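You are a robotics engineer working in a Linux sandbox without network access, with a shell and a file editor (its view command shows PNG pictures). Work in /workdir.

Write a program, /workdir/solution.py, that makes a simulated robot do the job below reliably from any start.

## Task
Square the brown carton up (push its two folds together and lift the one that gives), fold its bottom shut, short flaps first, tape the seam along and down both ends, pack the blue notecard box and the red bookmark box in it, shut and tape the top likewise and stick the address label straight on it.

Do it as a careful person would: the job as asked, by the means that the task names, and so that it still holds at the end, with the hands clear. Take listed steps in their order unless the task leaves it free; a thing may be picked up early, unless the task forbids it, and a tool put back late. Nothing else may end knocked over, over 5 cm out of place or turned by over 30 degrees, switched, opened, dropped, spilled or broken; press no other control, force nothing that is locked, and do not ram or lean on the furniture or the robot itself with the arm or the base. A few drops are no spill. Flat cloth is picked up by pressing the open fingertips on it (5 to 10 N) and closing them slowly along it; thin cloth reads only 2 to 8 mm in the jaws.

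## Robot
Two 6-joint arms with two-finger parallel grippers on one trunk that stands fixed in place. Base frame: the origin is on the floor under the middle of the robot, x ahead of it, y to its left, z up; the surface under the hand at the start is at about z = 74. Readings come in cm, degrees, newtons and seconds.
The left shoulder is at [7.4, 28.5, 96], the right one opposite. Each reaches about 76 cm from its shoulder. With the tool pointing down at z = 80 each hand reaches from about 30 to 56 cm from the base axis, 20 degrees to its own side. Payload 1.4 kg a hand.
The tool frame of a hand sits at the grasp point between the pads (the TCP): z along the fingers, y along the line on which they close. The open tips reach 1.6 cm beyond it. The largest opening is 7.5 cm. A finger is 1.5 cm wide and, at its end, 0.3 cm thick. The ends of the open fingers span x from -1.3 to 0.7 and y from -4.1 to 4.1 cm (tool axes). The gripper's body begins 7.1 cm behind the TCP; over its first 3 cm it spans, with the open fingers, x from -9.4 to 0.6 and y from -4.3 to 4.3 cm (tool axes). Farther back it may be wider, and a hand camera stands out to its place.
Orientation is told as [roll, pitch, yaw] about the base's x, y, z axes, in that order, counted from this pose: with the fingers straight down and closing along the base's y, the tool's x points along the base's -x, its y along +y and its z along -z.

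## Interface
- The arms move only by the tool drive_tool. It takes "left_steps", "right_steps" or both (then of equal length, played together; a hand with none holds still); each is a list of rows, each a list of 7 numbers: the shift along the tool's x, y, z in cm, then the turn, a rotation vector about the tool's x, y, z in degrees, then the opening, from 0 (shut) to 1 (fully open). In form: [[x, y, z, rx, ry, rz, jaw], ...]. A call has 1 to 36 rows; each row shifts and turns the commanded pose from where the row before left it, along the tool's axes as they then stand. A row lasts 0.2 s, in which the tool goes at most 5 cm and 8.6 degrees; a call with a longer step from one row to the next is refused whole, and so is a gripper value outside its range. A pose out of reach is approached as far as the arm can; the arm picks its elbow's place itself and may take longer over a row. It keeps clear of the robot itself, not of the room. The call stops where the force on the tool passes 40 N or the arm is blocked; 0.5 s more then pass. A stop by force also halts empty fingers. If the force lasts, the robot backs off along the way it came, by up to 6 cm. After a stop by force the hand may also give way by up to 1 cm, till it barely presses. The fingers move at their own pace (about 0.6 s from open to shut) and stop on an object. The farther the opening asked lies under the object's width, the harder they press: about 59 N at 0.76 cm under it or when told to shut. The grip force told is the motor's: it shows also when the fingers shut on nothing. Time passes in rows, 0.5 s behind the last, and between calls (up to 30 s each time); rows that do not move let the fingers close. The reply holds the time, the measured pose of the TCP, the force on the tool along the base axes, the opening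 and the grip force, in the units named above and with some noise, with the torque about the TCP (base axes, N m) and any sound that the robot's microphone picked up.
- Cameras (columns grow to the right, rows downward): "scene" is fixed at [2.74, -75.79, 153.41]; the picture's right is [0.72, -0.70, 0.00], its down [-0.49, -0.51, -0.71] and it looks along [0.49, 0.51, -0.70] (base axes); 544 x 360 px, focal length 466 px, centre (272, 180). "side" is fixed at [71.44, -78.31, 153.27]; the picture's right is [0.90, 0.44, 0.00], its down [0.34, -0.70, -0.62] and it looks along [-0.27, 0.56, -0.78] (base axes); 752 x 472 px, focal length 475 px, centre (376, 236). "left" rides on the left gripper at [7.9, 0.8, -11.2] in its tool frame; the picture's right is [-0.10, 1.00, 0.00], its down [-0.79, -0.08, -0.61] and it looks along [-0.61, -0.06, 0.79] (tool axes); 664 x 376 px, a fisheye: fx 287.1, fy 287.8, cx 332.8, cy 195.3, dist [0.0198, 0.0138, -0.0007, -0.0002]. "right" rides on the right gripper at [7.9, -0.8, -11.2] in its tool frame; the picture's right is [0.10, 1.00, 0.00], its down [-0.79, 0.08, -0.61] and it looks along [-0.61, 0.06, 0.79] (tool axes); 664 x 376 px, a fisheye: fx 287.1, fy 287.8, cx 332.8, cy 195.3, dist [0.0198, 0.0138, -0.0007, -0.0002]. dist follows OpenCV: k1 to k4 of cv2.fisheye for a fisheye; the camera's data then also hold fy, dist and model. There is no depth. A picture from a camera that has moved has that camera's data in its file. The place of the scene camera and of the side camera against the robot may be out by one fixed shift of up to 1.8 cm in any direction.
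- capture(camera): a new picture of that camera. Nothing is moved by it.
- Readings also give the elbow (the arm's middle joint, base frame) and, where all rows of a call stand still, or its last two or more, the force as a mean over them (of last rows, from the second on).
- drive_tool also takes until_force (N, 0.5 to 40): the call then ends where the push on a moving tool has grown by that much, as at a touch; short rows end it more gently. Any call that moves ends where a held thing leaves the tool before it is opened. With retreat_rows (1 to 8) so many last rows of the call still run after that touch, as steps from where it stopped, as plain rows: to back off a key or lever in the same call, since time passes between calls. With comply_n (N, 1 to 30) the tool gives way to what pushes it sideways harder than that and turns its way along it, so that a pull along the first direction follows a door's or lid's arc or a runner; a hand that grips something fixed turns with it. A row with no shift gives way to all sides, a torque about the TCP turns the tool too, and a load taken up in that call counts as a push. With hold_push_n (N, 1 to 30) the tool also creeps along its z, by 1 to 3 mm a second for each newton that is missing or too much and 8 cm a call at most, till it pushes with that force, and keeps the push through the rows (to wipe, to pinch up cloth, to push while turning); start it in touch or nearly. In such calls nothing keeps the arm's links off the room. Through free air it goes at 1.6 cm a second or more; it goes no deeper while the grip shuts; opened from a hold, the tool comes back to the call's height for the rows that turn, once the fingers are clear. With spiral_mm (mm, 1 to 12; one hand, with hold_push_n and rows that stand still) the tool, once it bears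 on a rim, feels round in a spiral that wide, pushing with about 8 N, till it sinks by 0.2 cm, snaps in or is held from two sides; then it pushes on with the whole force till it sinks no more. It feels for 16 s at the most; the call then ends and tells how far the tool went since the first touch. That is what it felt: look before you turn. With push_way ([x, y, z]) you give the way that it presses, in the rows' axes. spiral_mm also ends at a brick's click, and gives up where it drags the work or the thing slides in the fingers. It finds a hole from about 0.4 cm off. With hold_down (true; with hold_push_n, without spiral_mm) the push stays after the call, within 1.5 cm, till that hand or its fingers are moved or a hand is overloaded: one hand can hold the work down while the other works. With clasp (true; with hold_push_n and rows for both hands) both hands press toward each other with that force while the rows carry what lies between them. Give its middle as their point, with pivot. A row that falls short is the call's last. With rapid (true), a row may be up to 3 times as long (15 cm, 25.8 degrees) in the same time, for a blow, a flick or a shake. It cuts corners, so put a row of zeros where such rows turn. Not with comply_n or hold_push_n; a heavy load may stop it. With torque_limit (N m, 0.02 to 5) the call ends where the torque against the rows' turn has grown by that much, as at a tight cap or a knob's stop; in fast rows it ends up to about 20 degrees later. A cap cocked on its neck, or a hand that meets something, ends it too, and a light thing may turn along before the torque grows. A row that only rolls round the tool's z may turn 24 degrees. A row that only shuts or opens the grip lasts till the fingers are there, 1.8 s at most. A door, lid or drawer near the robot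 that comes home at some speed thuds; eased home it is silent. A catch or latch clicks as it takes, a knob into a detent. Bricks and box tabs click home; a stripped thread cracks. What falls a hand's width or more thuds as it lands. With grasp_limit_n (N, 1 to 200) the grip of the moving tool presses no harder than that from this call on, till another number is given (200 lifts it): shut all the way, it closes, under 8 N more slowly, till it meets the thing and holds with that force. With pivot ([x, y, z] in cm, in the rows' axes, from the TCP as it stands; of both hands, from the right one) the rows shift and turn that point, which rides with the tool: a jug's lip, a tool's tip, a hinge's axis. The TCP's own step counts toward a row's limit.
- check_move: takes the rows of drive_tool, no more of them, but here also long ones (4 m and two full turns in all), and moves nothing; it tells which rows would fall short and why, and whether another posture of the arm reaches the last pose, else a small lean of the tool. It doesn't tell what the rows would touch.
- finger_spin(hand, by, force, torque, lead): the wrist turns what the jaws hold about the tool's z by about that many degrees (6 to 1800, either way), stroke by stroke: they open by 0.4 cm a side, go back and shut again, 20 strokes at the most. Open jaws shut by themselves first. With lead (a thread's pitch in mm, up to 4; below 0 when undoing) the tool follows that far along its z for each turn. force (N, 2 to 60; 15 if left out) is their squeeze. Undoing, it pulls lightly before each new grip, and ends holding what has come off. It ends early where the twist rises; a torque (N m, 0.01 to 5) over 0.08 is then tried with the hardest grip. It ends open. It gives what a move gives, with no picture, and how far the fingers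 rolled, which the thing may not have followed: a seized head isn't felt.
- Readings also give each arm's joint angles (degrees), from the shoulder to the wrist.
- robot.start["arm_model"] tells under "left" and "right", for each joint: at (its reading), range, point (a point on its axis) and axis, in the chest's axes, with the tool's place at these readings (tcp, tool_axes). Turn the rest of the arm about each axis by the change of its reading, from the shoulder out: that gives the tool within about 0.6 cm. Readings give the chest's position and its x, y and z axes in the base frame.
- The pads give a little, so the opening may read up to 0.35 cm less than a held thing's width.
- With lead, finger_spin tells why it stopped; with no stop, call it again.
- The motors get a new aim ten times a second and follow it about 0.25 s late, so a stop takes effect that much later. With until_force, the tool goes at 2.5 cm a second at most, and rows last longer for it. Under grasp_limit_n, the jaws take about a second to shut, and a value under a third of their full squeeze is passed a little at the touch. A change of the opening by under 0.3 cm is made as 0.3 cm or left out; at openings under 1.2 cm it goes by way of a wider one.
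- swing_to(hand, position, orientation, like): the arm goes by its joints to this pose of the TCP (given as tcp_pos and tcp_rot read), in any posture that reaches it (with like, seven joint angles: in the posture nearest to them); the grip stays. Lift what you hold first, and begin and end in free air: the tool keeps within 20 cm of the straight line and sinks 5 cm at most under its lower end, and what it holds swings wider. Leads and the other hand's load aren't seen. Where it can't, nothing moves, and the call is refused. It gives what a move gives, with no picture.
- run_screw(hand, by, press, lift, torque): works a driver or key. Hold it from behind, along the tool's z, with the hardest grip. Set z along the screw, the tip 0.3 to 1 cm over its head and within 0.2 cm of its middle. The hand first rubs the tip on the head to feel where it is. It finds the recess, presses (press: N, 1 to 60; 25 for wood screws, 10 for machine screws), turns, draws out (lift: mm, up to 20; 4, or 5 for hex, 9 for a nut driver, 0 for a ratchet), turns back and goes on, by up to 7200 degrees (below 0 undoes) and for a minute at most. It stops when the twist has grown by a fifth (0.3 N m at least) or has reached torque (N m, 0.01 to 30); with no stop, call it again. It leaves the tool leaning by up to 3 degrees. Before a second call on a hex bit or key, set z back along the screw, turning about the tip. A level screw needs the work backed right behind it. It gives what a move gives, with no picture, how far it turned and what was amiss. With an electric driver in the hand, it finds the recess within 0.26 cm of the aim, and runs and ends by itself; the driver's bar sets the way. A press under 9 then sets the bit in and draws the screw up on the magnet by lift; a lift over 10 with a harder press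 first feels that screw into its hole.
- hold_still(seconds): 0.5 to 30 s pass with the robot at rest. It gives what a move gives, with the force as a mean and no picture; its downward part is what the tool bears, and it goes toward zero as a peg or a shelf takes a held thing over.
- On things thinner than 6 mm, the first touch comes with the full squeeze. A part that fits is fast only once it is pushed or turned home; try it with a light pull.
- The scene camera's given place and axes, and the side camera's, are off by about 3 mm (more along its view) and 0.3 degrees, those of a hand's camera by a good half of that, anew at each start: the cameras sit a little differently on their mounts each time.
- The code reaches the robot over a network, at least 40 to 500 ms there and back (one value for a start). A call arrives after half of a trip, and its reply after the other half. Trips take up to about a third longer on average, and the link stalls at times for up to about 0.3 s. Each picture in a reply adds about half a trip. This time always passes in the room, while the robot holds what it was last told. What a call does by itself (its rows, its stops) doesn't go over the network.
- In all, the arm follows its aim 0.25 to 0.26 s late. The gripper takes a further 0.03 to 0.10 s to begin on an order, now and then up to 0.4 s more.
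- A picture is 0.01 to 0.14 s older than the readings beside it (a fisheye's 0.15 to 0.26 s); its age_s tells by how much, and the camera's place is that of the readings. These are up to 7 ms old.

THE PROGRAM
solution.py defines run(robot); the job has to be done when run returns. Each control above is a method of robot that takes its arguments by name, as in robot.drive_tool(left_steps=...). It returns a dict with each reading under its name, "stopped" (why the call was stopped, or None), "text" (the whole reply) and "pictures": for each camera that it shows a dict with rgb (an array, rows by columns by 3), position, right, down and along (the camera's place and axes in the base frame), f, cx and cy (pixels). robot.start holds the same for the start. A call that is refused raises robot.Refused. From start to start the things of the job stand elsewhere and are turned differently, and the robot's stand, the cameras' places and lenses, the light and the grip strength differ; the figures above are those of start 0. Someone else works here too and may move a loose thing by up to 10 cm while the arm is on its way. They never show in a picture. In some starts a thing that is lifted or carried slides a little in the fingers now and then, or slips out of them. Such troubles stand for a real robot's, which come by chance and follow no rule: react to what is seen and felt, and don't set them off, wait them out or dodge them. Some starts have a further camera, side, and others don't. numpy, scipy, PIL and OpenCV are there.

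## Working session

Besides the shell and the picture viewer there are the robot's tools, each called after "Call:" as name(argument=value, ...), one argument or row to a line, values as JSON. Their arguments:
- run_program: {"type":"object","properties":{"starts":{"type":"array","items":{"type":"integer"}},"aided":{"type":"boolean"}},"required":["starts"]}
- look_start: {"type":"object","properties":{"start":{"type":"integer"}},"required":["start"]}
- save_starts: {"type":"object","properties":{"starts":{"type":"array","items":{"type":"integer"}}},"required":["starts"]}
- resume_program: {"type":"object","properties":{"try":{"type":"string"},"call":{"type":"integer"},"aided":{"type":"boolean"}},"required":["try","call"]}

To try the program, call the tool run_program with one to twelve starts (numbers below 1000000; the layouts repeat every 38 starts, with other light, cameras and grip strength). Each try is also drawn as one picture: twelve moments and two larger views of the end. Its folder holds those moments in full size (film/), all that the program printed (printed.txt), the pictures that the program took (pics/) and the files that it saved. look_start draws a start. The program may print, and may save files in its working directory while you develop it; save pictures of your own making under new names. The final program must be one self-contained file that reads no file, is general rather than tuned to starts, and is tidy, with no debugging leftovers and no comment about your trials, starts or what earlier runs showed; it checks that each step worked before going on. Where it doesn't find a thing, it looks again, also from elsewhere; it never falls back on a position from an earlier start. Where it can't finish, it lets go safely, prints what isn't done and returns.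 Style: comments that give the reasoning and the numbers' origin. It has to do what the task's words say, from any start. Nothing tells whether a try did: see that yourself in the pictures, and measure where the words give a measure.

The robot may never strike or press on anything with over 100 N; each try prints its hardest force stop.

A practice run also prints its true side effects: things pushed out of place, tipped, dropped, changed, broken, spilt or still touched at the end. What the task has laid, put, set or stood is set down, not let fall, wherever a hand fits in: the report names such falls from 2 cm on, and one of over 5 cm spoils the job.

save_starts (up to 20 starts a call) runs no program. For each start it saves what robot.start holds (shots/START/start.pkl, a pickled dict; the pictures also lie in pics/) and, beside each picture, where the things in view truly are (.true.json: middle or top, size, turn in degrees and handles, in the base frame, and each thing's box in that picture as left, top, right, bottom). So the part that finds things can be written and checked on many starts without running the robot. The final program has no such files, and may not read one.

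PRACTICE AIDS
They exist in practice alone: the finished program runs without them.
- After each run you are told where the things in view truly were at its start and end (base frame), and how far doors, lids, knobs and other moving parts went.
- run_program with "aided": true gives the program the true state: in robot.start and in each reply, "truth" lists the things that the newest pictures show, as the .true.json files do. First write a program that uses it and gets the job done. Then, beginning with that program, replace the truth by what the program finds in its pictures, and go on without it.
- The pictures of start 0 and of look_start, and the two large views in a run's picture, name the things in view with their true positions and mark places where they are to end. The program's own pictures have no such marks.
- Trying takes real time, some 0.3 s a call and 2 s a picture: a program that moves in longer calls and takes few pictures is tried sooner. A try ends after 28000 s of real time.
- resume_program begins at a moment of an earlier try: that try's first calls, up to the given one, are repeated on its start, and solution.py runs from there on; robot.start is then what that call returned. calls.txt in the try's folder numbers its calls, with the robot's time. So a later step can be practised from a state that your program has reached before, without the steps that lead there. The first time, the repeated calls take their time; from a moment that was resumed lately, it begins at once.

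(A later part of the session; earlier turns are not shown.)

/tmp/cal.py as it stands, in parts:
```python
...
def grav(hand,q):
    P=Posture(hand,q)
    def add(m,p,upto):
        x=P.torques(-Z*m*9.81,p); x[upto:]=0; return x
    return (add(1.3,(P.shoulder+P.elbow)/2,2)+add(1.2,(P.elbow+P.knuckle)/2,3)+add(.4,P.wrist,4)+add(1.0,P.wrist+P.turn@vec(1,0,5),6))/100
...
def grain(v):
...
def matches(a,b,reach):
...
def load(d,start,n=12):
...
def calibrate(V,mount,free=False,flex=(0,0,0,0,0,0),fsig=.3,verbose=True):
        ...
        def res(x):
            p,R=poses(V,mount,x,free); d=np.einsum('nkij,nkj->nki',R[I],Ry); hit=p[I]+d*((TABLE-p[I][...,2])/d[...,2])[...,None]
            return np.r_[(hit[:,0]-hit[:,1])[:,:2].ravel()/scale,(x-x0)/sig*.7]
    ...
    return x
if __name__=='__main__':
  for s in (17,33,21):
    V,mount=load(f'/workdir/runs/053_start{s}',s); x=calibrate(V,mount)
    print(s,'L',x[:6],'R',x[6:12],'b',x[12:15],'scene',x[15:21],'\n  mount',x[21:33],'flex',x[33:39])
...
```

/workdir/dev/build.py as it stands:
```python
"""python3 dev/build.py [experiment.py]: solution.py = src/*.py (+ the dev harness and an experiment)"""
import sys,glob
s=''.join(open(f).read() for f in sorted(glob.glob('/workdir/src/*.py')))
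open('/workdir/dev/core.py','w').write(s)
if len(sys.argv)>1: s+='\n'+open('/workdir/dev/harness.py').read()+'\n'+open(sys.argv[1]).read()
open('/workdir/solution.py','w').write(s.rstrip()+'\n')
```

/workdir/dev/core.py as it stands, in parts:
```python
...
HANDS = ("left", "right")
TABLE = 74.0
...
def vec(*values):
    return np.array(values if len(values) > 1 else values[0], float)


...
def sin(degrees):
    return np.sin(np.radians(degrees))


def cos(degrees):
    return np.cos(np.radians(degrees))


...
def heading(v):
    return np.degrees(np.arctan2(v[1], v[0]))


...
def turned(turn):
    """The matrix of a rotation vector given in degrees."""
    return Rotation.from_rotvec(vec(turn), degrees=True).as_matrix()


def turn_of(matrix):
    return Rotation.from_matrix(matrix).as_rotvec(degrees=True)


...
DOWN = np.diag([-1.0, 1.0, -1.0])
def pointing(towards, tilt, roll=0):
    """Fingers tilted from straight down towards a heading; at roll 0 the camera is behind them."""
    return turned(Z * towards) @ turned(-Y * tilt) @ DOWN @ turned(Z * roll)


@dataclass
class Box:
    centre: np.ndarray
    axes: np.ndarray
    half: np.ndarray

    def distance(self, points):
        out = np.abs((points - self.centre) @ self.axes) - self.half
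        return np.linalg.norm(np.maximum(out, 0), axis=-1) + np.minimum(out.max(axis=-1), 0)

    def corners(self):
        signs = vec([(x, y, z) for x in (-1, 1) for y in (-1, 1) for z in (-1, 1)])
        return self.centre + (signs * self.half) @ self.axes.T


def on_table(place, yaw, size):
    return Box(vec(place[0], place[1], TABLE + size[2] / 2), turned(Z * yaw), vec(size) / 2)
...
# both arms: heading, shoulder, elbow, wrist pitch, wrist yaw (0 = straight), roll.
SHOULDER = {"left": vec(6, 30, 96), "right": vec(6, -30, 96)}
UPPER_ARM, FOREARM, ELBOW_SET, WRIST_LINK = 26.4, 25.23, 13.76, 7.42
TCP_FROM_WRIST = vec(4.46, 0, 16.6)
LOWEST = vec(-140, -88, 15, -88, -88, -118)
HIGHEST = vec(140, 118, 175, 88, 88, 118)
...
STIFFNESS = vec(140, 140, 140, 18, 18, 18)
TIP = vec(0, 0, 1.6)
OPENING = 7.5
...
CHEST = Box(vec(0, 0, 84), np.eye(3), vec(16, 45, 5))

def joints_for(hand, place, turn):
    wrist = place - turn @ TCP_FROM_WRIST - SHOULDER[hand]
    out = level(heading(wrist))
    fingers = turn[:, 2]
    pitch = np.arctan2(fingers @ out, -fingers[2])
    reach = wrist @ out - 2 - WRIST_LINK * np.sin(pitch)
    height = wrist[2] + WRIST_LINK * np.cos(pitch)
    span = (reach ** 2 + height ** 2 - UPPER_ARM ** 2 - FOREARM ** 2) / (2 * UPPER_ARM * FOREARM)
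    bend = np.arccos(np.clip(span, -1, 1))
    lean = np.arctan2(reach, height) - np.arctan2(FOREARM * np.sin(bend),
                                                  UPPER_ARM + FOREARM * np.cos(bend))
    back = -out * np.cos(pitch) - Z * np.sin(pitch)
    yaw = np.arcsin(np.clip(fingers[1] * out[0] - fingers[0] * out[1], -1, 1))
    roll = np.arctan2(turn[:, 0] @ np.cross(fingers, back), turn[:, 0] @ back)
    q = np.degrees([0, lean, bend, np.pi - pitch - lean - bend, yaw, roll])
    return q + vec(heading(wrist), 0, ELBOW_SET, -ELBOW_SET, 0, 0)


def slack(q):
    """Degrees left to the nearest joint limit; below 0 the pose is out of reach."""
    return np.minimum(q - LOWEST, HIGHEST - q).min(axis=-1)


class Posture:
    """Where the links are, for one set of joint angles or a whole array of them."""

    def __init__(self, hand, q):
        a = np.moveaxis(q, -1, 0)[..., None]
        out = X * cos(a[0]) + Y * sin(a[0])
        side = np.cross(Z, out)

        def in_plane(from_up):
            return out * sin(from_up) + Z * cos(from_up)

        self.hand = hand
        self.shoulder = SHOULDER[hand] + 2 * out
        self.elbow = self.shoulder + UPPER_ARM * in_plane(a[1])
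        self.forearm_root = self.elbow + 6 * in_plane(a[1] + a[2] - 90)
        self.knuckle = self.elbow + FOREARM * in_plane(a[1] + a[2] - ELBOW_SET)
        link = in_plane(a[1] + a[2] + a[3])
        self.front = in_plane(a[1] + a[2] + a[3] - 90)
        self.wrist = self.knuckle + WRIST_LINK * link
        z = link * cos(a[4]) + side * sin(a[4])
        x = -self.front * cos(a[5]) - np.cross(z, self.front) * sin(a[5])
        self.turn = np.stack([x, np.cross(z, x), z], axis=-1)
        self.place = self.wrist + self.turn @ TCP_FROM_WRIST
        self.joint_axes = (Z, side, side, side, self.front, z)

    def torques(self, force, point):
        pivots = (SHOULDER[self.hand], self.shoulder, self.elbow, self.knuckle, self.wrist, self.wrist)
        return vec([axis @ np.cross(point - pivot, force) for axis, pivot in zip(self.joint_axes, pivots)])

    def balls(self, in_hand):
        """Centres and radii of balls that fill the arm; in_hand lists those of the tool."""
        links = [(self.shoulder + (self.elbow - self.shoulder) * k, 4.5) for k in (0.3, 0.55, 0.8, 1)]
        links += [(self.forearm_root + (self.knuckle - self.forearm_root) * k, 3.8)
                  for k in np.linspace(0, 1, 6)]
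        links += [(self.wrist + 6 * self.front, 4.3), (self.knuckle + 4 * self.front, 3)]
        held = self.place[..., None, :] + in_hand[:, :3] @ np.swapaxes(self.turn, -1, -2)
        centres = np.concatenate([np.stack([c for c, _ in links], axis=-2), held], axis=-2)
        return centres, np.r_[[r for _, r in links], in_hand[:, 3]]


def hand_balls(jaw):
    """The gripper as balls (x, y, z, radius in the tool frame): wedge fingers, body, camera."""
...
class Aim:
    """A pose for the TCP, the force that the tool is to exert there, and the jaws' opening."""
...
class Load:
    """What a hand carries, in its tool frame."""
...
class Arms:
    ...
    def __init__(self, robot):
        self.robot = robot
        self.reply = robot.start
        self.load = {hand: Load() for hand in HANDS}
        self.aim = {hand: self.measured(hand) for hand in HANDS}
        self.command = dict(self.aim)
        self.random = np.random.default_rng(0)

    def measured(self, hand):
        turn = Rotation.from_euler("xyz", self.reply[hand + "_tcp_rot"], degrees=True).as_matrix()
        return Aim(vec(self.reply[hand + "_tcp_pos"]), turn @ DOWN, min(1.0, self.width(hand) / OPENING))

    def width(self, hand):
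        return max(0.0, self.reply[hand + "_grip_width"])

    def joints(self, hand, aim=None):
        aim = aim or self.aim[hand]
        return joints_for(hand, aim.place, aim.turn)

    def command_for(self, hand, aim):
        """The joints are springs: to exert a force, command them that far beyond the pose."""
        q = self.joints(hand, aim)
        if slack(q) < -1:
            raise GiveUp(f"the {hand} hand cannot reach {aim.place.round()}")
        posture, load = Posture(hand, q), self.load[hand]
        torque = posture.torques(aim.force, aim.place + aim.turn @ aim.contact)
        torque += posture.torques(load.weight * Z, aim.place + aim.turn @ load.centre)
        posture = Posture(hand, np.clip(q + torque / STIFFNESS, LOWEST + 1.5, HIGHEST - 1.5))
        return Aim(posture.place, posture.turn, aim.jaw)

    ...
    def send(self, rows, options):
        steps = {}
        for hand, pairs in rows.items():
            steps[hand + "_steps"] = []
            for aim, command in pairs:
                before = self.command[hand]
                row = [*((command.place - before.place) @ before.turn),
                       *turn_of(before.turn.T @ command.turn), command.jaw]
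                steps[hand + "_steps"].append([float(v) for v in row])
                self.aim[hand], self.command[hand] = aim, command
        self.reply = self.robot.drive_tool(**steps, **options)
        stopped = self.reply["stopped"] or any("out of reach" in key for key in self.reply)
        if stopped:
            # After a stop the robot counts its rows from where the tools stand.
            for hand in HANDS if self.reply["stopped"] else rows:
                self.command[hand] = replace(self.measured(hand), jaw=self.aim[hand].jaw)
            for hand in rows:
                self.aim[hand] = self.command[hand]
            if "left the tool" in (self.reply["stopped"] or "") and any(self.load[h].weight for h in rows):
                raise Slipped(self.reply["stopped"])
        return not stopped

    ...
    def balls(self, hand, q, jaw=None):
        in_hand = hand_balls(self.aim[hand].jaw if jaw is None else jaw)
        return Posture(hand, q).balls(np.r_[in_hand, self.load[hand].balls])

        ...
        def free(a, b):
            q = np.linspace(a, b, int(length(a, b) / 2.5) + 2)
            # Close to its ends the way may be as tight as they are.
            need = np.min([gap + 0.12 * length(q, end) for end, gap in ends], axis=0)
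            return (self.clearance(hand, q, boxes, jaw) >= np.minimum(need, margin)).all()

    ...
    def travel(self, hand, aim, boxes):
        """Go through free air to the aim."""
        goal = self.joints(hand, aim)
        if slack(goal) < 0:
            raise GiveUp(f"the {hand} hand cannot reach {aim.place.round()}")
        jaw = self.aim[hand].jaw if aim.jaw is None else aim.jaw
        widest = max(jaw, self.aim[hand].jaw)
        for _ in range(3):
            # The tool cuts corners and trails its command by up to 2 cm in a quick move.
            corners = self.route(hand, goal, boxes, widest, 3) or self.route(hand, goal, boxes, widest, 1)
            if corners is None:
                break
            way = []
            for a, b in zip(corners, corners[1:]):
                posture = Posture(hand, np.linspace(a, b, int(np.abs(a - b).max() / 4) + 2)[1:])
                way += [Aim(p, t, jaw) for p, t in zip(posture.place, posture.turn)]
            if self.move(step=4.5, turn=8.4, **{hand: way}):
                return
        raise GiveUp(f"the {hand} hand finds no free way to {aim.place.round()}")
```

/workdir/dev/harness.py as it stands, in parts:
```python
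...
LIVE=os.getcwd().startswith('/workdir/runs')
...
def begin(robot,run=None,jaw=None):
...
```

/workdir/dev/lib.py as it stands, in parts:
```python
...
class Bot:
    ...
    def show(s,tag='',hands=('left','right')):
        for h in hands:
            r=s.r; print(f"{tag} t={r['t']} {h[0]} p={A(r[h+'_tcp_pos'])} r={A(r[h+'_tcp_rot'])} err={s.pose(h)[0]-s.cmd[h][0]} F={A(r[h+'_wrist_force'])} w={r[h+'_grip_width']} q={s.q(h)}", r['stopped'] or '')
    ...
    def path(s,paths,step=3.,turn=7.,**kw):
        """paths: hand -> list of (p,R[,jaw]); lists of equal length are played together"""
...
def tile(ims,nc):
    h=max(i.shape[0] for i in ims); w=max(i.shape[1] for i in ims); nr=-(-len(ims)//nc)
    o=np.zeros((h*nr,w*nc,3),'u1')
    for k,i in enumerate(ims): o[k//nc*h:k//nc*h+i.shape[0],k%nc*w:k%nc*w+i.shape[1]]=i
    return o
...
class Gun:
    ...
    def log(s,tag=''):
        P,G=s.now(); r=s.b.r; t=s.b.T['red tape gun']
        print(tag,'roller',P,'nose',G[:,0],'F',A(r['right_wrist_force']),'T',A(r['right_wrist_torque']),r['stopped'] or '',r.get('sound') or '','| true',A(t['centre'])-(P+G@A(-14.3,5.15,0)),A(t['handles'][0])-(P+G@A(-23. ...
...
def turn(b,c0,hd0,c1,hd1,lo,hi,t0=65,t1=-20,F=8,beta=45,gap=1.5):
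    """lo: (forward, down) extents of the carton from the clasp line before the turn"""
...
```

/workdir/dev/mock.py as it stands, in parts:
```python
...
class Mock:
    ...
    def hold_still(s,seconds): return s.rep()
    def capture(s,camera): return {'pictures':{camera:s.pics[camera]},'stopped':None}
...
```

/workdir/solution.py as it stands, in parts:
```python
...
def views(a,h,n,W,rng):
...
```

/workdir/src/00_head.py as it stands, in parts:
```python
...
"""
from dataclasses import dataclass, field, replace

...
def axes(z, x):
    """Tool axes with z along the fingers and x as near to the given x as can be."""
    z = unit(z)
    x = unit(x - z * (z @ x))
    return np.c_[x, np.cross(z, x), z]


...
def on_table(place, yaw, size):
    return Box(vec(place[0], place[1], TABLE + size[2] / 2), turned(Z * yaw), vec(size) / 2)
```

```bash
cd /workdir && cat > /tmp/cal3.py <<'E'
import sys; sys.path.insert(0,'/tmp')
from cal import *
# per arm: 6 offsets, 3 shift, 2 tilt, mount 6 =17 ; flex 6 ; scene 6
NA=17; G0=2*NA+12
def arm(h,x,q,g,free=0):
    a=x[NA*HANDS.index(h):]; P=Posture(h,q+a[:6]+x[2*NA:2*NA+6]*g+free); T=turned(np.r_[a[9:11],0])
    return (P.place-SHOULDER[h])@T.T+SHOULDER[h]+a[6:9],T@P.turn,a[11:17]
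def poses(V,mount,x):
    p=np.zeros((len(V),3)); R=np.zeros((len(V),3,3)); free=x[G0:].reshape(-1,6)
    for k,h in enumerate(HANDS):
        i=[n for n,v in enumerate(V) if v.name==h]
        pp,RR,m=arm(h,x,vec([V[n].q for n in i]),vec([V[n].g for n in i]),free[i])
        p[i]=pp+RR@(mount[h][0]+m[:3]); R[i]=RR@turned(m[3:])@mount[h][1]
    for i,v in enumerate(V):
        if v.name=='scene': p[i]=v.told[0]+x[G0-6:G0-3]; R[i]=turned(x[G0-3:G0])@v.told[1]
    return p,R
def calibrate(V,mount,flex=(0,0,0,0,0,0),fsig=.3,js=.1,ts=.01,verbose=True):
    sig=np.r_[([3]*6+[.7]*3+[ts]*2+[.15]*3+[.2]*3)*2,[fsig]*6,[1]*3,[.3]*3,np.tile(js*vec(1,1,1,1,1,1),len(V))]; x0=np.zeros(len(sig)); x0[2*NA:2*NA+6]=flex; x=x0.copy()
    for reach,scale in((7,1),(2.5,.25),(1.2,.07)):
        t=time.time(); G=[grain(v) for v in V]; I=[];Ry=[]
        for i,j in itertools.combinations(range(len(V)),2):
            m=matches(G[i],G[j],reach)
            if len(m)>=3:
                I+=[(i,j)]*len(m); Ry.append(np.stack([(m[:,0]-V[i].place)@V[i].turn,(m[:,1]-V[j].place)@V[j].turn],1))
        I=np.array(I); Ry=np.concatenate(Ry); t1=time.time()
        def err(x):
            p,R=poses(V,mount,x); d=np.einsum('nkij,nkj->nki',R[I],Ry); k=(TABLE-p[I][...,2])/d[...,2]; hit=p[I]+d*k[...,None]
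            return (hit[:,0]-hit[:,1])[:,:2]/k.mean(1)[:,None]
        def res(x):
            e=err(x)/scale
            return np.r_[(e/(1+(e*e).sum(1,keepdims=True)/2)**.4).ravel(),(x-x0)/sig]
        o=least_squares(res,x,x_scale=sig,max_nfev=8); x=o.x; e=err(x)
        for v,p,R in zip(V,*poses(V,mount,x)): v.place,v.turn=p,R
    if verbose: print(f' n {len(I)} med {np.median(abs(e)):.3f} cost {o.cost:.0f} prior {(((x-x0)/sig)**2).sum():.0f}')
    return x
def check(s,x):
    D=pickle.load(open(f'/tmp/gun{s}.pkl','rb'))
    Q=vec([joints_for('right',vec(r['right_tcp_pos']),Rotation.from_euler('xyz',r['right_tcp_rot'],degrees=True).as_matrix()@DOWN) for r,_,_ in D]); H=vec([g['handles'][0] for _,g,_ in D]); C=vec([g['centre'] for _,g,_ in D])
    g=[]
    for q in Q:
        P=Posture('right',q); g.append(grav('right',q)+P.torques(-4.3*Z,P.place+P.turn@vec(-8,1.5,2))/100)
    p,R,_=arm('right',x,Q,vec(g))
    for nm,A in(('handle',H),('centre',C)):
        o=least_squares(lambda y:(A-p@turned(Z*y[6]).T-y[:3]-turned(Z*y[6])@R@y[3:6]).ravel(),np.zeros(7))
        print('  ',nm,'after shift+yaw',o.x,o.fun.std().round(2))
if __name__=='__main__':
  for s in (17,33,21):
   for ts in(.01,.5):
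    V,mount=load(f'/workdir/runs/053_start{s}',s); x=calibrate(V,mount,ts=ts)
    print(s,'L',x[:NA],'\n   R',x[NA:2*NA],'\n   flex',x[2*NA:2*NA+6],'scene',x[G0-6:G0],'free',x[G0:].reshape(-1,6)[:-1].std(0))
    check(s,x)
E
python3 /tmp/cal3.py
```

```text
 n 843 med 0.023 cost 284 prior 102
17 L [ 0.92  0.09 -0.03  2.29 -2.21  0.25  0.65  0.29 -0.05  0.   -0.   -0.01 -0.01  0.12 -0.26 -0.36  0.01] 
   R [-0.21 -0.64 -0.21 -0.77  0.71  1.78 -0.6  -0.18 -0.25 -0.   -0.01  0.19  0.07 -0.37 -0.09 -0.22 -0.02] 
   flex [-0.    0.05  0.07  0.14 -0.62 -0.17] scene [-0.09 -0.22 -1.44 -0.16 -0.35  0.1 ] free [0.07 0.08 0.05 0.03 0.1  0.07]
   handle after shift+yaw [ 0.26 -0.04  0.12  2.72  0.04 -1.02  0.13] 0.16
   centre after shift+yaw [ 0.25 -0.06  0.1  -5.98  1.73  2.42  0.15] 0.18
 n 828 med 0.021 cost 240 prior 52
17 L [ 0.72  0.42  0.25  2.3  -2.73 -0.21  0.74  0.39 -0.22  0.38 -0.75 -0.05  0.07  0.1  -0.21 -0.26 -0.03] 
   R [-0.2   0.37  0.11 -0.93  0.87  1.87 -0.67 -0.31 -0.25  0.08 -0.92  0.18 -0.01 -0.35 -0.13 -0.18  0.01] 
   flex [0.   0.03 0.03 0.1  0.25 0.11] scene [-0.14 -0.16 -0.92 -0.06 -0.28  0.11] free [0.07 0.03 0.02 0.03 0.05 0.04]
   handle after shift+yaw [ 0.32  0.07  0.1   2.74  0.05 -0.99  0.01] 0.09
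   centre after shift+yaw [ 0.32  0.05  0.09 -5.96  1.74  2.45  0.03] 0.1
 n 513 med 0.026 cost 220 prior 52
33 L [-0.34 -0.23  0.45  0.61  0.47  4.8   0.73 -0.14  0.32  0.    0.   -0.12 -0.04  0.03 -0.06 -0.12  0.03] 
   R [ 0.23 -0.72  0.08 -2.47 -1.03 -0.33 -0.7   0.13 -0.09 -0.   -0.    0.07  0.09 -0.35 -0.24 -0.02 -0.04] 
   flex [ 0.    0.05  0.04  0.24 -0.18 -0.06] scene [-0.07  0.02 -0.66 -0.1  -0.03  0.14] free [0.07 0.02 0.04 0.03 0.07 0.05]
   handle after shift+yaw [-0.33 -0.14  0.14  2.58  0.   -0.78  0.19] 0.11
   centre after shift+yaw [-0.33 -0.15  0.13 -5.93  1.74  3.1   0.19] 0.14
 n 533 med 0.025 cost 213 prior 43
33 L [-0.14 -0.48  0.44  0.69  0.38  4.79  0.75 -0.21  0.13  0.19 -0.04 -0.13 -0.06 -0.01 -0.02 -0.05  0.04] 
   R [ 0.25 -0.12  0.1  -2.53 -0.87 -0.31 -0.63  0.15 -0.24  0.02 -0.76  0.06  0.05 -0.32 -0.24  0.01 -0.02] 
   flex [-0.    0.04  0.03  0.28  0.34  0.03] scene [-0.24  0.14 -0.32 -0.27 -0.24  0.15] free [0.07 0.02 0.02 0.02 0.05 0.04]
   handle after shift+yaw [-0.36 -0.16  0.23  2.6   0.01 -0.74  0.09] 0.08
   centre after shift+yaw [-0.36 -0.17  0.23 -5.91  1.74  3.14  0.09] 0.09
 n 510 med 0.031 cost 236 prior 51
21 L [-0.29 -1.36  0.67 -0.15  0.91  1.29 -0.53  0.01 -0.27  0.   -0.    0.07  0.09 -0.33 -0.04 -0.03 -0.03] 
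   R [-0.91 -0.43  0.01  2.26  2.08  3.96  0.52 -0.17 -0.32 -0.   -0.   -0.22  0.08 -0.04 -0.23  0.03 -0.01] 
   flex [ 0.    0.04  0.04  0.18  0.05 -0.03] scene [ 0.02  0.33 -1.31 -0.09  0.16 -0.11] free [0.07 0.04 0.03 0.03 0.06 0.04]
   handle after shift+yaw [ 0.58  0.13 -0.08  2.65 -0.08 -1.62 -0.05] 0.18
   centre after shift+yaw [ 0.53 -0.24  0.07 -6.21  2.07  2.2  -0.45] 0.29
 n 497 med 0.029 cost 221 prior 43
21 L [-0.25 -0.93  0.7  -0.32  0.84  1.21 -0.53  0.09 -0.19  0.   -0.26  0.07  0.07 -0.36 -0.   -0.01 -0.02] 
   R [-0.87  0.11  0.07  2.16  2.2   4.01  0.53 -0.21 -0.36 -0.01 -0.54 -0.24  0.04 -0.05 -0.24  0.06  0.01] 
   flex [0.   0.04 0.01 0.23 0.39 0.06] scene [ 0.01  0.24 -1.06 -0.17  0.07 -0.11] free [0.07 0.03 0.02 0.03 0.04 0.03]
   handle after shift+yaw [ 0.54  0.12 -0.02  2.74 -0.07 -1.57 -0.03] 0.18
   centre after shift+yaw [ 0.48 -0.28  0.15 -6.11  2.06  2.27 -0.41] 0.29
```

```bash
cd /workdir
python3 - <<'E'
import re
s=open('/workdir/src/10_arm.py').read()
s=s.replace('''SHOULDER = {"left": vec(6, 30, 96), "right": vec(6, -30, 96)}
''','')
s=s.replace('''TIP = vec(0, 0, 1.6)''','''# Beyond that, gears and links give by this share more, which the readings do not show.
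UNREAD_GIVE = 0.046
TIP = vec(0, 0, 1.6)''')
s=s.replace('''def joints_for(hand, place, turn):
    wrist = place - turn @ TCP_FROM_WRIST - SHOULDER[hand]
''','''@dataclass
class Mount:
    """Where an arm's shoulder stands, how it leans, and by how much each joint's reading is off."""
    place: np.ndarray
    turn: np.ndarray = field(default_factory=lambda: np.eye(3))
    offsets: np.ndarray = field(default_factory=lambda: np.zeros(6))


# What the robot believes of itself; its readings and commands are in these terms.
BELIEVED = {"left": Mount(vec(6, 30, 96)), "right": Mount(vec(6, -30, 96))}


def joints_for(mount, place, turn):
    wrist = (place - turn @ TCP_FROM_WRIST - mount.place) @ mount.turn
    turn = mount.turn.T @ turn
''')
s=s.replace("return q + vec(heading(wrist), 0, ELBOW_SET, -ELBOW_SET, 0, 0)","return q + vec(heading(wrist), 0, ELBOW_SET, -ELBOW_SET, 0, 0) - mount.offsets")
s=s.replace('''    def __init__(self, hand, q):
        a = np.moveaxis(q, -1, 0)[..., None]
        out = X * cos(a[0]) + Y * sin(a[0])
        side = np.cross(Z, out)

        def in_plane(from_up):
            return out * sin(from_up) + Z * cos(from_up)

        self.hand = hand
        self.shoulder = SHOULDER[hand] + 2 * out
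''','''    def __init__(self, mount, q):
        a = np.moveaxis(q + mount.offsets, -1, 0)[..., None]
        ahead, left, up = mount.turn.T
        out = ahead * cos(a[0]) + left * sin(a[0])
        side = np.cross(up, out)

        def in_plane(from_up):
            return out * sin(from_up) + up * cos(from_up)

        self.root = mount.place
        self.shoulder = mount.place + 2 * out
''')
s=s.replace("self.joint_axes = (Z, side,","self.joint_axes = (up, side,")
s=s.replace("pivots = (SHOULDER[self.hand], self.shoulder","pivots = (self.root, self.shoulder")
s=s.replace('''    def balls(self, in_hand):''','''    def sag(self):
        """How far the arm's own weight turns each joint without its reading showing it."""
        weights = ((13, (self.shoulder + self.elbow) / 2, 2), (12, (self.elbow + self.knuckle) / 2, 3),
                   (4, self.wrist, 4), (10, self.wrist + self.turn @ vec(1, 0, 5), 6))
        torque = sum(self.torques(-weight * Z, point) * (np.arange(6) < joints)
                     for weight, point, joints in weights)
        return UNREAD_GIVE * torque / STIFFNESS

    def balls(self, in_hand):''')
s=s.replace('''        self.load = {hand: Load() for hand in HANDS}
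        self.aim = {hand: self.measured(hand) for hand in HANDS}
        self.command = dict(self.aim)
        self.random = np.random.default_rng(0)

    def measured(self, hand):
        turn = Rotation.from_euler("xyz", self.reply[hand + "_tcp_rot"], degrees=True).as_matrix()
        return Aim(vec(self.reply[hand + "_tcp_pos"]), turn @ DOWN, min(1.0, self.width(hand) / OPENING))
''','''        self.mount = dict(BELIEVED)
        self.load = {hand: Load() for hand in HANDS}
        self.command = {hand: self.reading(hand) for hand in HANDS}
        self.aim = {hand: self.measured(hand) for hand in HANDS}
        self.random = np.random.default_rng(0)

    def reading(self, hand):
        turn = Rotation.from_euler("xyz", self.reply[hand + "_tcp_rot"], degrees=True).as_matrix()
        return Aim(vec(self.reply[hand + "_tcp_pos"]), turn @ DOWN, min(1.0, self.width(hand) / OPENING))

    def bent_joints(self, hand, reading):
        """The joint angles behind a reading, with what they give unseen under weight and load."""
        q, commanded = (joints_for(BELIEVED[hand], a.place, a.turn) for a in (reading, self.command[hand]))
        return q + Posture(BELIEVED[hand], q).sag() + UNREAD_GIVE * (q - commanded)

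    def measured(self, hand):
        """Where the tool truly is."""
        reading = self.reading(hand)
        posture = Posture(self.mount[hand], self.bent_joints(hand, reading))
        return Aim(posture.place, posture.turn, reading.jaw)
''')
s=s.replace("return joints_for(hand, aim.place, aim.turn)","return joints_for(self.mount[hand], aim.place, aim.turn)")
s=s.replace("posture, load = Posture(hand, q), self.load[hand]","posture, load = Posture(self.mount[hand], q), self.load[hand]")
s=s.replace("""        posture = Posture(hand, np.clip(q + torque / STIFFNESS, LOWEST + 1.5, HIGHEST - 1.5))
""","""        q = q - posture.sag() + (1 + UNREAD_GIVE) * torque / STIFFNESS
        posture = Posture(BELIEVED[hand], np.clip(q, LOWEST + 1.5, HIGHEST - 1.5))
""")
s=s.replace("""                self.command[hand] = replace(self.measured(hand), jaw=self.aim[hand].jaw)
            for hand in rows:
                self.aim[hand] = self.command[hand]
""","""                self.command[hand] = replace(self.reading(hand), jaw=self.aim[hand].jaw)
            for hand in rows:
                self.aim[hand] = replace(self.measured(hand), jaw=self.aim[hand].jaw)
""")
s=s.replace("return Posture(hand, q).balls(np.r_","return Posture(self.mount[hand], q).balls(np.r_")
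s=s.replace("posture = Posture(hand, np.linspace(a, b,","posture = Posture(self.mount[hand], np.linspace(a, b,")
open('/workdir/src/10_arm.py','w').write(s)
E
python3 dev/build.py && grep -n "Posture(hand\|SHOULDER" src/10_arm.py dev/harness.py
cat > /tmp/design.py <<'E'
import sys; sys.path.insert(0,'/workdir/dev')
from core import *
np.set_printoptions(precision=2,suppress=True,linewidth=170)
rng=np.random.default_rng(0); M=BELIEVED['right']
CP=vec(7.9,-.8,-11.2); CR=np.c_[vec(.0975,.9952,0),vec(-.787,.077,-.612),vec(-.609,.06,.791)]
def pose(q,x,cam):
    P=Posture(Mount(M.place+x[6:9],turned(np.r_[x[9:11],0]),x[:6]),q)
    return (P.place+P.turn@(CP+x[11:14]),P.turn@turned(x[14:17])) if cam else (P.place+P.turn@TIP,P.turn)
def jac(q,cam):
    p,R=pose(q,np.zeros(17),cam); J=[]
    for e in np.eye(17)*1e-3:
        a,b=pose(q,e,cam); J.append(np.r_[a-p,turn_of(b@R.T)]/1e-3)
    return vec(J).T
pts=vec([(x,y,74) for x in np.arange(32,70,4) for y in np.arange(-60,20,4)])
W=[Box(vec(50,0,78),np.eye(3),vec(40,100,4)),Box(vec(85,0,90),np.eye(3),vec(19,100,30)),CHEST]
C=[]
while len(C)<500:
    q=rng.uniform([-30,-30,30,-76,-76,-106],[70,70,150,76,76,106]); P=Posture(M,q)
    c,r=P.balls(hand_balls(1))
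    if min((b.distance(c[2:])-r[2:]).min() for b in W)<7 or c[:,1].min()<-62 or c[:,1].max()>14 or P.place[2]>112: continue
    cp=P.place+P.turn@CP; R=P.turn@CR; d=(pts-cp); dist=np.linalg.norm(d,axis=1); l=d@R
    rr=np.hypot(l[:,0],l[:,1]); th=np.arctan2(rr,l[:,2]); u,v=287*th*l[:,0]/rr,287*th*l[:,1]/rr
    vis=(abs(u)<300)&(v>-190)&(v<np.where(abs(u)<110,0,80))&(-d[:,2]/dist>.5)&(dist<60)
    if vis.mean()<.45: continue
    J=jac(q,True); N=np.diag([.05**2]*3+[.1**2]*3)+J[:,:6]@J[:,:6].T*.06**2
    C.append((q,J.T@np.linalg.inv(N)@J,vis.mean()))
T=[]
while len(T)<150:
    q=joints_for(M,vec(rng.uniform(30,55),rng.uniform(-50,5),rng.uniform(76,98)),pointing(rng.uniform(-60,110),rng.uniform(0,90),rng.uniform(-110,110)))
    if slack(q)>5: J=jac(q,False); T.append(J[:3].T@J[:3]+.03*J[3:].T@J[3:])
T=np.mean(T,0); P0=np.diag(1/np.r_[[3]*6,[.7]*3,[.6]*2,[.15]*3,[.2]*3]**2)
cost=lambda S:np.sqrt(np.trace(T@np.linalg.inv(P0+sum(C[i][1] for i in S))))
for n in(5,6,8):
    S=list(range(n))
    for _ in range(4):
        for k in range(n): S[k]=min(range(len(C)),key=lambda i:cost(S[:k]+[i]+S[k+1:])+9*(i in S[:k]+S[k+1:]))
    print(n,cost(S))
    for i in S: P=Posture(M,C[i][0]); print(C[i][0].round(),P.place.round(),(P.place+P.turn@CP).round(),(P.turn@CR)[:,2],C[i][2].round(2))
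E
python3 /tmp/design.py
```

```text
5 0.10231915579931503
[ 18.  33.  58.  72. -13.  65.] [ 50. -15. 100.] [ 41.  -9. 108.] [ 0.69 -0.49 -0.53] 0.54
[ 64.  -6. 139. -22. -51. -92.] [ 35.  -6. 105.] [ 27. -15. 110.] [ 0.58  0.69 -0.44] 0.45
[ 37.  27. 105.  60. -50. -74.] [ 41. -23.  93.] [ 40. -19. 107.] [ 0.05 -0.24 -0.97] 0.52
[-24. -12. 130.  48.  70.  -1.] [ 30. -24. 102.] [ 18. -30. 103.] [ 0.9   0.43 -0.05] 0.45
[-19.  18. 116.  65.  53. 100.] [ 38. -24.  95.] [ 41. -29. 107.] [-0.26  0.36 -0.9 ] 0.54
6 0.09230611477069055
[  34.   42.   43.   69.    5. -102.] [ 53.  -1. 103.] [ 56. -10. 113.] [-0.23  0.63 -0.74] 0.45
[-26. -26. 147.  -3.  31. -86.] [ 40. -42. 101.] [ 30. -51. 104.] [ 0.69  0.69 -0.19] 0.48
[ 63.  21. 115.  27. -74. -61.] [36. -8. 99.] [ 26. -10. 107.] [ 0.75  0.12 -0.65] 0.53
[  3.  24.  68.  73. -11.  67.] [ 48. -27. 101.] [ 42. -18. 110.] [ 0.49 -0.66 -0.57] 0.46
[-19.  18. 116.  65.  53. 100.] [ 38. -24.  95.] [ 41. -29. 107.] [-0.26  0.36 -0.9 ] 0.54
[-24. -12. 130.  48.  70.  -1.] [ 30. -24. 102.] [ 18. -30. 103.] [ 0.9   0.43 -0.05] 0.45
8 0.08004861011242041
[  34.   42.   43.   69.    5. -102.] [ 53.  -1. 103.] [ 56. -10. 113.] [-0.23  0.63 -0.74] 0.45
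[ 63.  21. 115.  27. -74. -61.] [36. -8. 99.] [ 26. -10. 107.] [ 0.75  0.12 -0.65] 0.53
[ 55.  22. 111.  61. -45. -96.] [ 36. -13.  93.] [ 36.  -8. 105.] [-0.09 -0.37 -0.93] 0.66
[-26. -26. 147.  -3.  31. -86.] [ 40. -42. 101.] [ 30. -51. 104.] [ 0.69  0.69 -0.19] 0.48
[-19.  18. 116.  65.  53. 100.] [ 38. -24.  95.] [ 41. -29. 107.] [-0.26  0.36 -0.9 ] 0.54
[ 67. -26. 131.  35. -34.  96.] [ 23.  -4. 101.] [ 10.  -1. 105.] [ 0.95 -0.19 -0.25] 0.46
[-24. -12. 130.  48.  70.  -1.] [ 30. -24. 102.] [ 18. -30. 103.] [ 0.9   0.43 -0.05] 0.45
[-25.   6.  84.  75. -18.  -6.] [ 32. -48. 105.] [ 23. -42. 113.] [ 0.65 -0.45 -0.61] 0.55
```

```bash
cd /workdir && cat > src/20_eyes.py <<'E'

# ---------------------------------------------------------------- the cameras

class View:
    """A picture with its camera's place, axes (right, down, along) and lens."""

    def __init__(self, camera, picture):
        self.camera = camera
        self.rgb = picture["rgb"]
        self.place = vec(picture["position"])
        self.turn = Rotation.from_matrix(np.c_[picture["right"], picture["down"], picture["along"]]).as_matrix()
        self.focal = vec(picture["f"], picture.get("fy", picture["f"]))
        self.middle = vec(picture["cx"], picture["cy"])
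        self.bend = [*picture["dist"][::-1], 1] if picture.get("model") == "fisheye" else None
        # Pixels that show the robot itself or what it holds.
        self.hidden = np.zeros(self.rgb.shape[:2], np.uint8)
        self.joints = None

    def pixels(self, points):
        p = (points - self.place) @ self.turn
        if self.bend is None:
            return self.middle + self.focal * p[..., :2] / np.maximum(p[..., 2:], 1e-3)
        across = np.linalg.norm(p[..., :2], axis=-1, keepdims=True) + 1e-9
        angle = np.arctan2(across, p[..., 2:])
        return self.middle + self.focal * p[..., :2] / across * angle * np.polyval(self.bend, angle ** 2)

    def sample(self, points):
        """The colours seen at a grid of points, and where the view of them is free."""
        at = self.pixels(points).astype(np.float32)
        colours = cv2.remap(self.rgb.astype(np.float32), at, None, cv2.INTER_LINEAR)
        free = cv2.remap(1 - self.hidden.astype(np.float32), at, None, cv2.INTER_LINEAR) > 0.99
        rays = points - self.place
        # A fisheye's picture ends in a black rim some 62 degrees off its axis.
        return colours, free & (rays @ self.turn[:, 2] > cos(60) * np.linalg.norm(rays, axis=-1))

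    def hide(self, centres, radii):
        around = np.arange(0, 360, 24)[:, None]
        for centre, radius in zip(centres, radii):
            ray = centre - self.place
            far = np.linalg.norm(ray)
            if far > radius + 0.3 and ray @ self.turn[:, 2] > 0:
                a, b, _ = axes(ray, self.turn[:, 0] + 1e-3).T
                rim = centre + (a * cos(around) + b * sin(around)) * radius / np.sqrt(1 - (radius / far) ** 2)
                cv2.fillPoly(self.hidden, [np.clip(self.pixels(rim), -3000, 3000).astype(np.int32)], 1)


class Eyes:
    """Takes pictures and puts their cameras where they truly are."""

    def __init__(self, robot, arms):
        self.robot, self.arms = robot, arms
        pictures = robot.start["pictures"]
        self.fixed = [camera for camera in ("scene", "side") if camera in pictures]
        # Each camera's place and axes, as told and as found: in its tool's frame, or else the room's.
        self.told = {}
        for camera in (*HANDS, *self.fixed):
            view = View(camera, pictures.get(camera) or robot.capture(camera=camera)["pictures"][camera])
            tool = arms.reading(camera) if camera in HANDS else Aim(np.zeros(3), np.eye(3))
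            self.told[camera] = ((view.place - tool.place) @ tool.turn, tool.turn.T @ view.turn)
        self.seat = dict(self.told)

    def take(self, camera):
        view = View(camera, self.robot.capture(camera=camera)["pictures"][camera])
        if camera in HANDS:
            place, turn = self.told[camera]
            turn = view.turn @ turn.T
            view.joints = self.arms.bent_joints(camera, Aim(view.place - turn @ place, turn))
        self.locate(view)
        for hand in HANDS:
            own = hand == camera
            joints = view.joints if own else self.arms.joints(hand, self.arms.measured(hand))
            centres, radii = self.arms.balls(hand, joints, self.arms.reading(hand).jaw)
            view.hide(centres, radii + (0.25 if own else 1.2))
        return view

    def locate(self, view):
        view.place, view.turn = self.seat[view.camera]
        if view.camera in HANDS:
            tool = Posture(self.arms.mount[view.camera], view.joints)
            view.place, view.turn = tool.place + tool.turn @ view.place, tool.turn @ view.turn


def tint_and_light(colours):
    """Log colour split into a part that shade does not change and the brightness."""
    logs = np.log(colours + 6)
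    light = logs.mean(axis=-1)
    return logs - light[..., None], light


# ---------------------------------------------------------------- calibration

# The readings of the arms are off by some degrees a joint, which puts the fingers centimetres
# from where they are believed to be. The table's mottled top serves as a target: the same spot,
# seen from many postures, has to come out at the same place.
PER_CM = 3
PLAN = np.stack(np.broadcast_arrays(*np.ix_(np.arange(14, 96, 1 / PER_CM), np.arange(-78, 54, 1 / PER_CM)),
                                    TABLE), axis=-1)
# Postures of the right arm (the left one mirrors them) in which each joint takes widely different
# angles while the camera looks at the table and the hand stays 15 cm above it.
SURVEY = vec((-25, 6, 84, 75, -18, -6), (-26, -26, 147, -3, 31, -86), (-24, -12, 130, 48, 70, -1),
             (-19, 18, 116, 65, 53, 100), (3, 24, 68, 73, -11, 67), (34, 42, 43, 69, 5, -102),
             (55, 22, 111, 61, -45, -96), (63, 21, 115, 27, -74, -61))
MIRROR = {"left": vec(-1, 1, 1, 1, -1, -1), "right": np.ones(6)}


def table_in(view):
    """On the plan's grid: the brightness seen, where that is bare table, and the table's tint."""
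    colours, free = view.sample(PLAN)
    rays = PLAN - view.place
    free &= -rays[..., 2] > 0.4 * np.linalg.norm(rays, axis=-1)
    tint, light = tint_and_light(colours)
    grey = free & (np.abs(tint).max(axis=-1) < 0.25) & (light > 3) & (light < 5.3)
    if grey.sum() < 300:
        return light, np.zeros_like(grey), np.zeros(3)
    usual = np.median(tint[grey], axis=0)
    bare = free & (np.abs(tint - usual).max(axis=-1) < 0.1) & (np.abs(light - np.median(light[grey])) < 0.6)
    return light, cv2.erode(bare.astype(np.uint8), np.ones((5, 5), np.uint8)) > 0, usual


def mottling(view):
    light, bare, _ = table_in(view)
    bare = bare.astype(np.float32)
    fine, coarse = (cv2.GaussianBlur(light * bare, (0, 0), cm * PER_CM)
                    / (cv2.GaussianBlur(bare, (0, 0), cm * PER_CM) + 1e-4) for cm in (0.25, 1.2))
    return np.clip(fine - coarse, -0.07, 0.07) * bare, bare


def same_spots(first, second, reach):
    """Pairs of places on the plan at which two pictures show the same 8 cm patch of table."""
    half, reach, pitch = 4 * PER_CM, int(reach * PER_CM), 5 * PER_CM
    size = 2 * half + 1
    shared = np.minimum(*(cv2.blur(bare, (size, size)) for _, bare in (first, second))) > 0.85
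    first, second = np.pad(first[0], half), np.pad(second[0], half + reach)
    pairs = []
    for i, j in np.argwhere(shared[::pitch, ::pitch]) * pitch:
        likeness = cv2.matchTemplate(second[i:i + size + 2 * reach, j:j + size + 2 * reach],
                                     first[i:i + size, j:j + size], cv2.TM_CCOEFF_NORMED)
        a, b = np.unravel_index(likeness.argmax(), likeness.shape)
        if likeness[a, b] > 0.65 and 0 < a < 2 * reach and 0 < b < 2 * reach:
            low, top, high = np.c_[likeness[a - 1:a + 2, b], likeness[a, b - 1:b + 2]]
            peak = vec(a, b) - reach + (high - low) / (2 * (2 * top - low - high) + 1e-9)
            pairs.append((PLAN[i, j], PLAN[i, j] + np.r_[peak, 0] / PER_CM))
    return vec(pairs).reshape(-1, 2, 3)


def calibrate(eyes, views):
    """Find the arms' mounts and the cameras' seats. Returns the matches and their median error."""
    cameras = [*HANDS, *eyes.fixed]
    # Expected errors in cm and degrees. An arm: joint offsets, shoulder's place, its lean.
    # A camera: place and turn. Each picture's joints may have some play of their own.
    spread = [[3] * 6 + [0.7] * 3 + [0.6] * 2] * 2 + [[0.15] * 3 + [0.2] * 3] * 2
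    spread += [[1] * 3 + [0.3] * 3] * len(eyes.fixed) + [[0.08] * 6 * len(views)]
    cuts, spread = np.cumsum([len(s) for s in spread])[:-1], np.concatenate(spread)

    def placed(guess):
        parts = np.split(guess * spread, cuts)
        for hand, e in zip(HANDS, parts):
            eyes.arms.mount[hand] = Mount(BELIEVED[hand].place + e[6:9], turned([*e[9:], 0]), e[:6])
        places, turns = np.zeros((len(views), 3)), np.zeros((len(views), 3, 3))
        for camera, e in zip(cameras, parts[2:]):
            place, turn = eyes.seat[camera] = eyes.told[camera][0] + e[:3], turned(e[3:]) @ eyes.told[camera][1]
            own = [k for k, view in enumerate(views) if view.camera == camera]
            if camera in HANDS:
                tool = Posture(eyes.arms.mount[camera],
                               vec([views[k].joints for k in own]) + parts[-1].reshape(-1, 6)[own])
                place, turn = tool.place + tool.turn @ place, tool.turn @ turn
            places[own], turns[own] = place, turn
        return places, turns

    def misses(guess):
        places, turns = placed(guess)
        directions = np.einsum("nkij,nkj->nki", turns[pairs], rays)
        stretch = (TABLE - places[pairs][..., 2]) / directions[..., 2]
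        spots = places[pairs] + directions * stretch[..., None]
        # Divided by the stretch, or the fit would gain by shrinking the whole scene.
        return (spots[:, 0, :2] - spots[:, 1, :2]) / stretch.mean(axis=1)[:, None]

    def costs(guess):
        e = misses(guess) / tolerance
        return np.r_[(e / (1 + (e ** 2).sum(axis=1, keepdims=True) / 2) ** 0.4).ravel(), guess]

    guess = np.zeros(len(spread))
    for reach, tolerance in ((8, 1), (3, 0.25), (1.2, 0.07)):
        patterns = [mottling(view) for view in views]
        pairs, rays = [], []
        for i, j in combinations(range(len(views)), 2):
            spots = same_spots(patterns[i], patterns[j], reach)
            if len(spots) >= 3:
                pairs += [(i, j)] * len(spots)
                rays += [[(spot - views[k].place) @ views[k].turn for spot, k in zip(two, (i, j))]
                         for two in spots]
        if len(pairs) < 30:
            return len(pairs), np.inf
        pairs, rays = np.array(pairs), vec(rays)
        guess = least_squares(costs, guess + 1e-3, max_nfev=20).x
        for view, place, turn in zip(views, *placed(guess)):
            view.place, view.turn = place, turn
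    return len(pairs), np.median(np.abs(misses(guess)))
E
sed -i 's/^from dataclasses import dataclass, field, replace/from dataclasses import dataclass, field, replace\nfrom itertools import combinations/' src/00_head.py
cat > x/e.py <<'E'
def run(robot):
    a=begin(robot); eyes=Eyes(S,a)
    W=[on_table((60,0),0,(84,240,9)),on_table((85,0),0,(36,240,32))]
    def park(h): P=Posture(BELIEVED[h],vec(-50,-20,125,75,0,0)*MIRROR[h]); a.travel(h,Aim(P.place,P.turn,0),W)
    park('left'); V=[]
    for h in('right','left'):
        for q in SURVEY:
            P=Posture(BELIEVED[h],q*MIRROR[h]); a.travel(h,Aim(P.place,P.turn,0),W); S.hold_still(seconds=.5); V.append(eyes.take(h))
        park(h)
    V+=[eyes.take(c) for c in eyes.fixed]
    if LIVE: pickle.dump((S.T,[v.__dict__ for v in V],eyes.told),open('views.pkl','wb'))
    print(calibrate(eyes,V)); print(a.mount)
E
python3 dev/build.py x/e.py && python3 dev/mock.py 0 -v && python3 dev/mock.py 5
```

```text
(131, np.float64(0.2895613981869772))
{'left': Mount(place=array([ 6.66, 30.54, 95.92]), turn=array([[ 1.,  0.,  0.],
       [ 0.,  1., -0.],
       [-0.,  0.,  1.]]), offsets=array([ 1.35,  0.57,  0.29, -0.71,  2.24,  4.83])), 'right': Mount(place=array([  5.93, -30.82,  96.22]), turn=array([[ 1., -0., -0.],
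       [-0.,  1., -0.],
       [ 0.,  0.,  1.]]), offsets=array([ 4.62,  0.07, -0.82, -2.23, -1.4 ,  8.06]))}mock ok 37 calls 409 rows
mock ok 37 calls 403 rows
```

```bash
cd /workdir && sed -i 's/least_squares(costs, guess + 1e-3, max_nfev=20)/least_squares(costs, guess, max_nfev=20)/' src/20_eyes.py && python3 dev/build.py x/e.py
```

```text
(no output)
```

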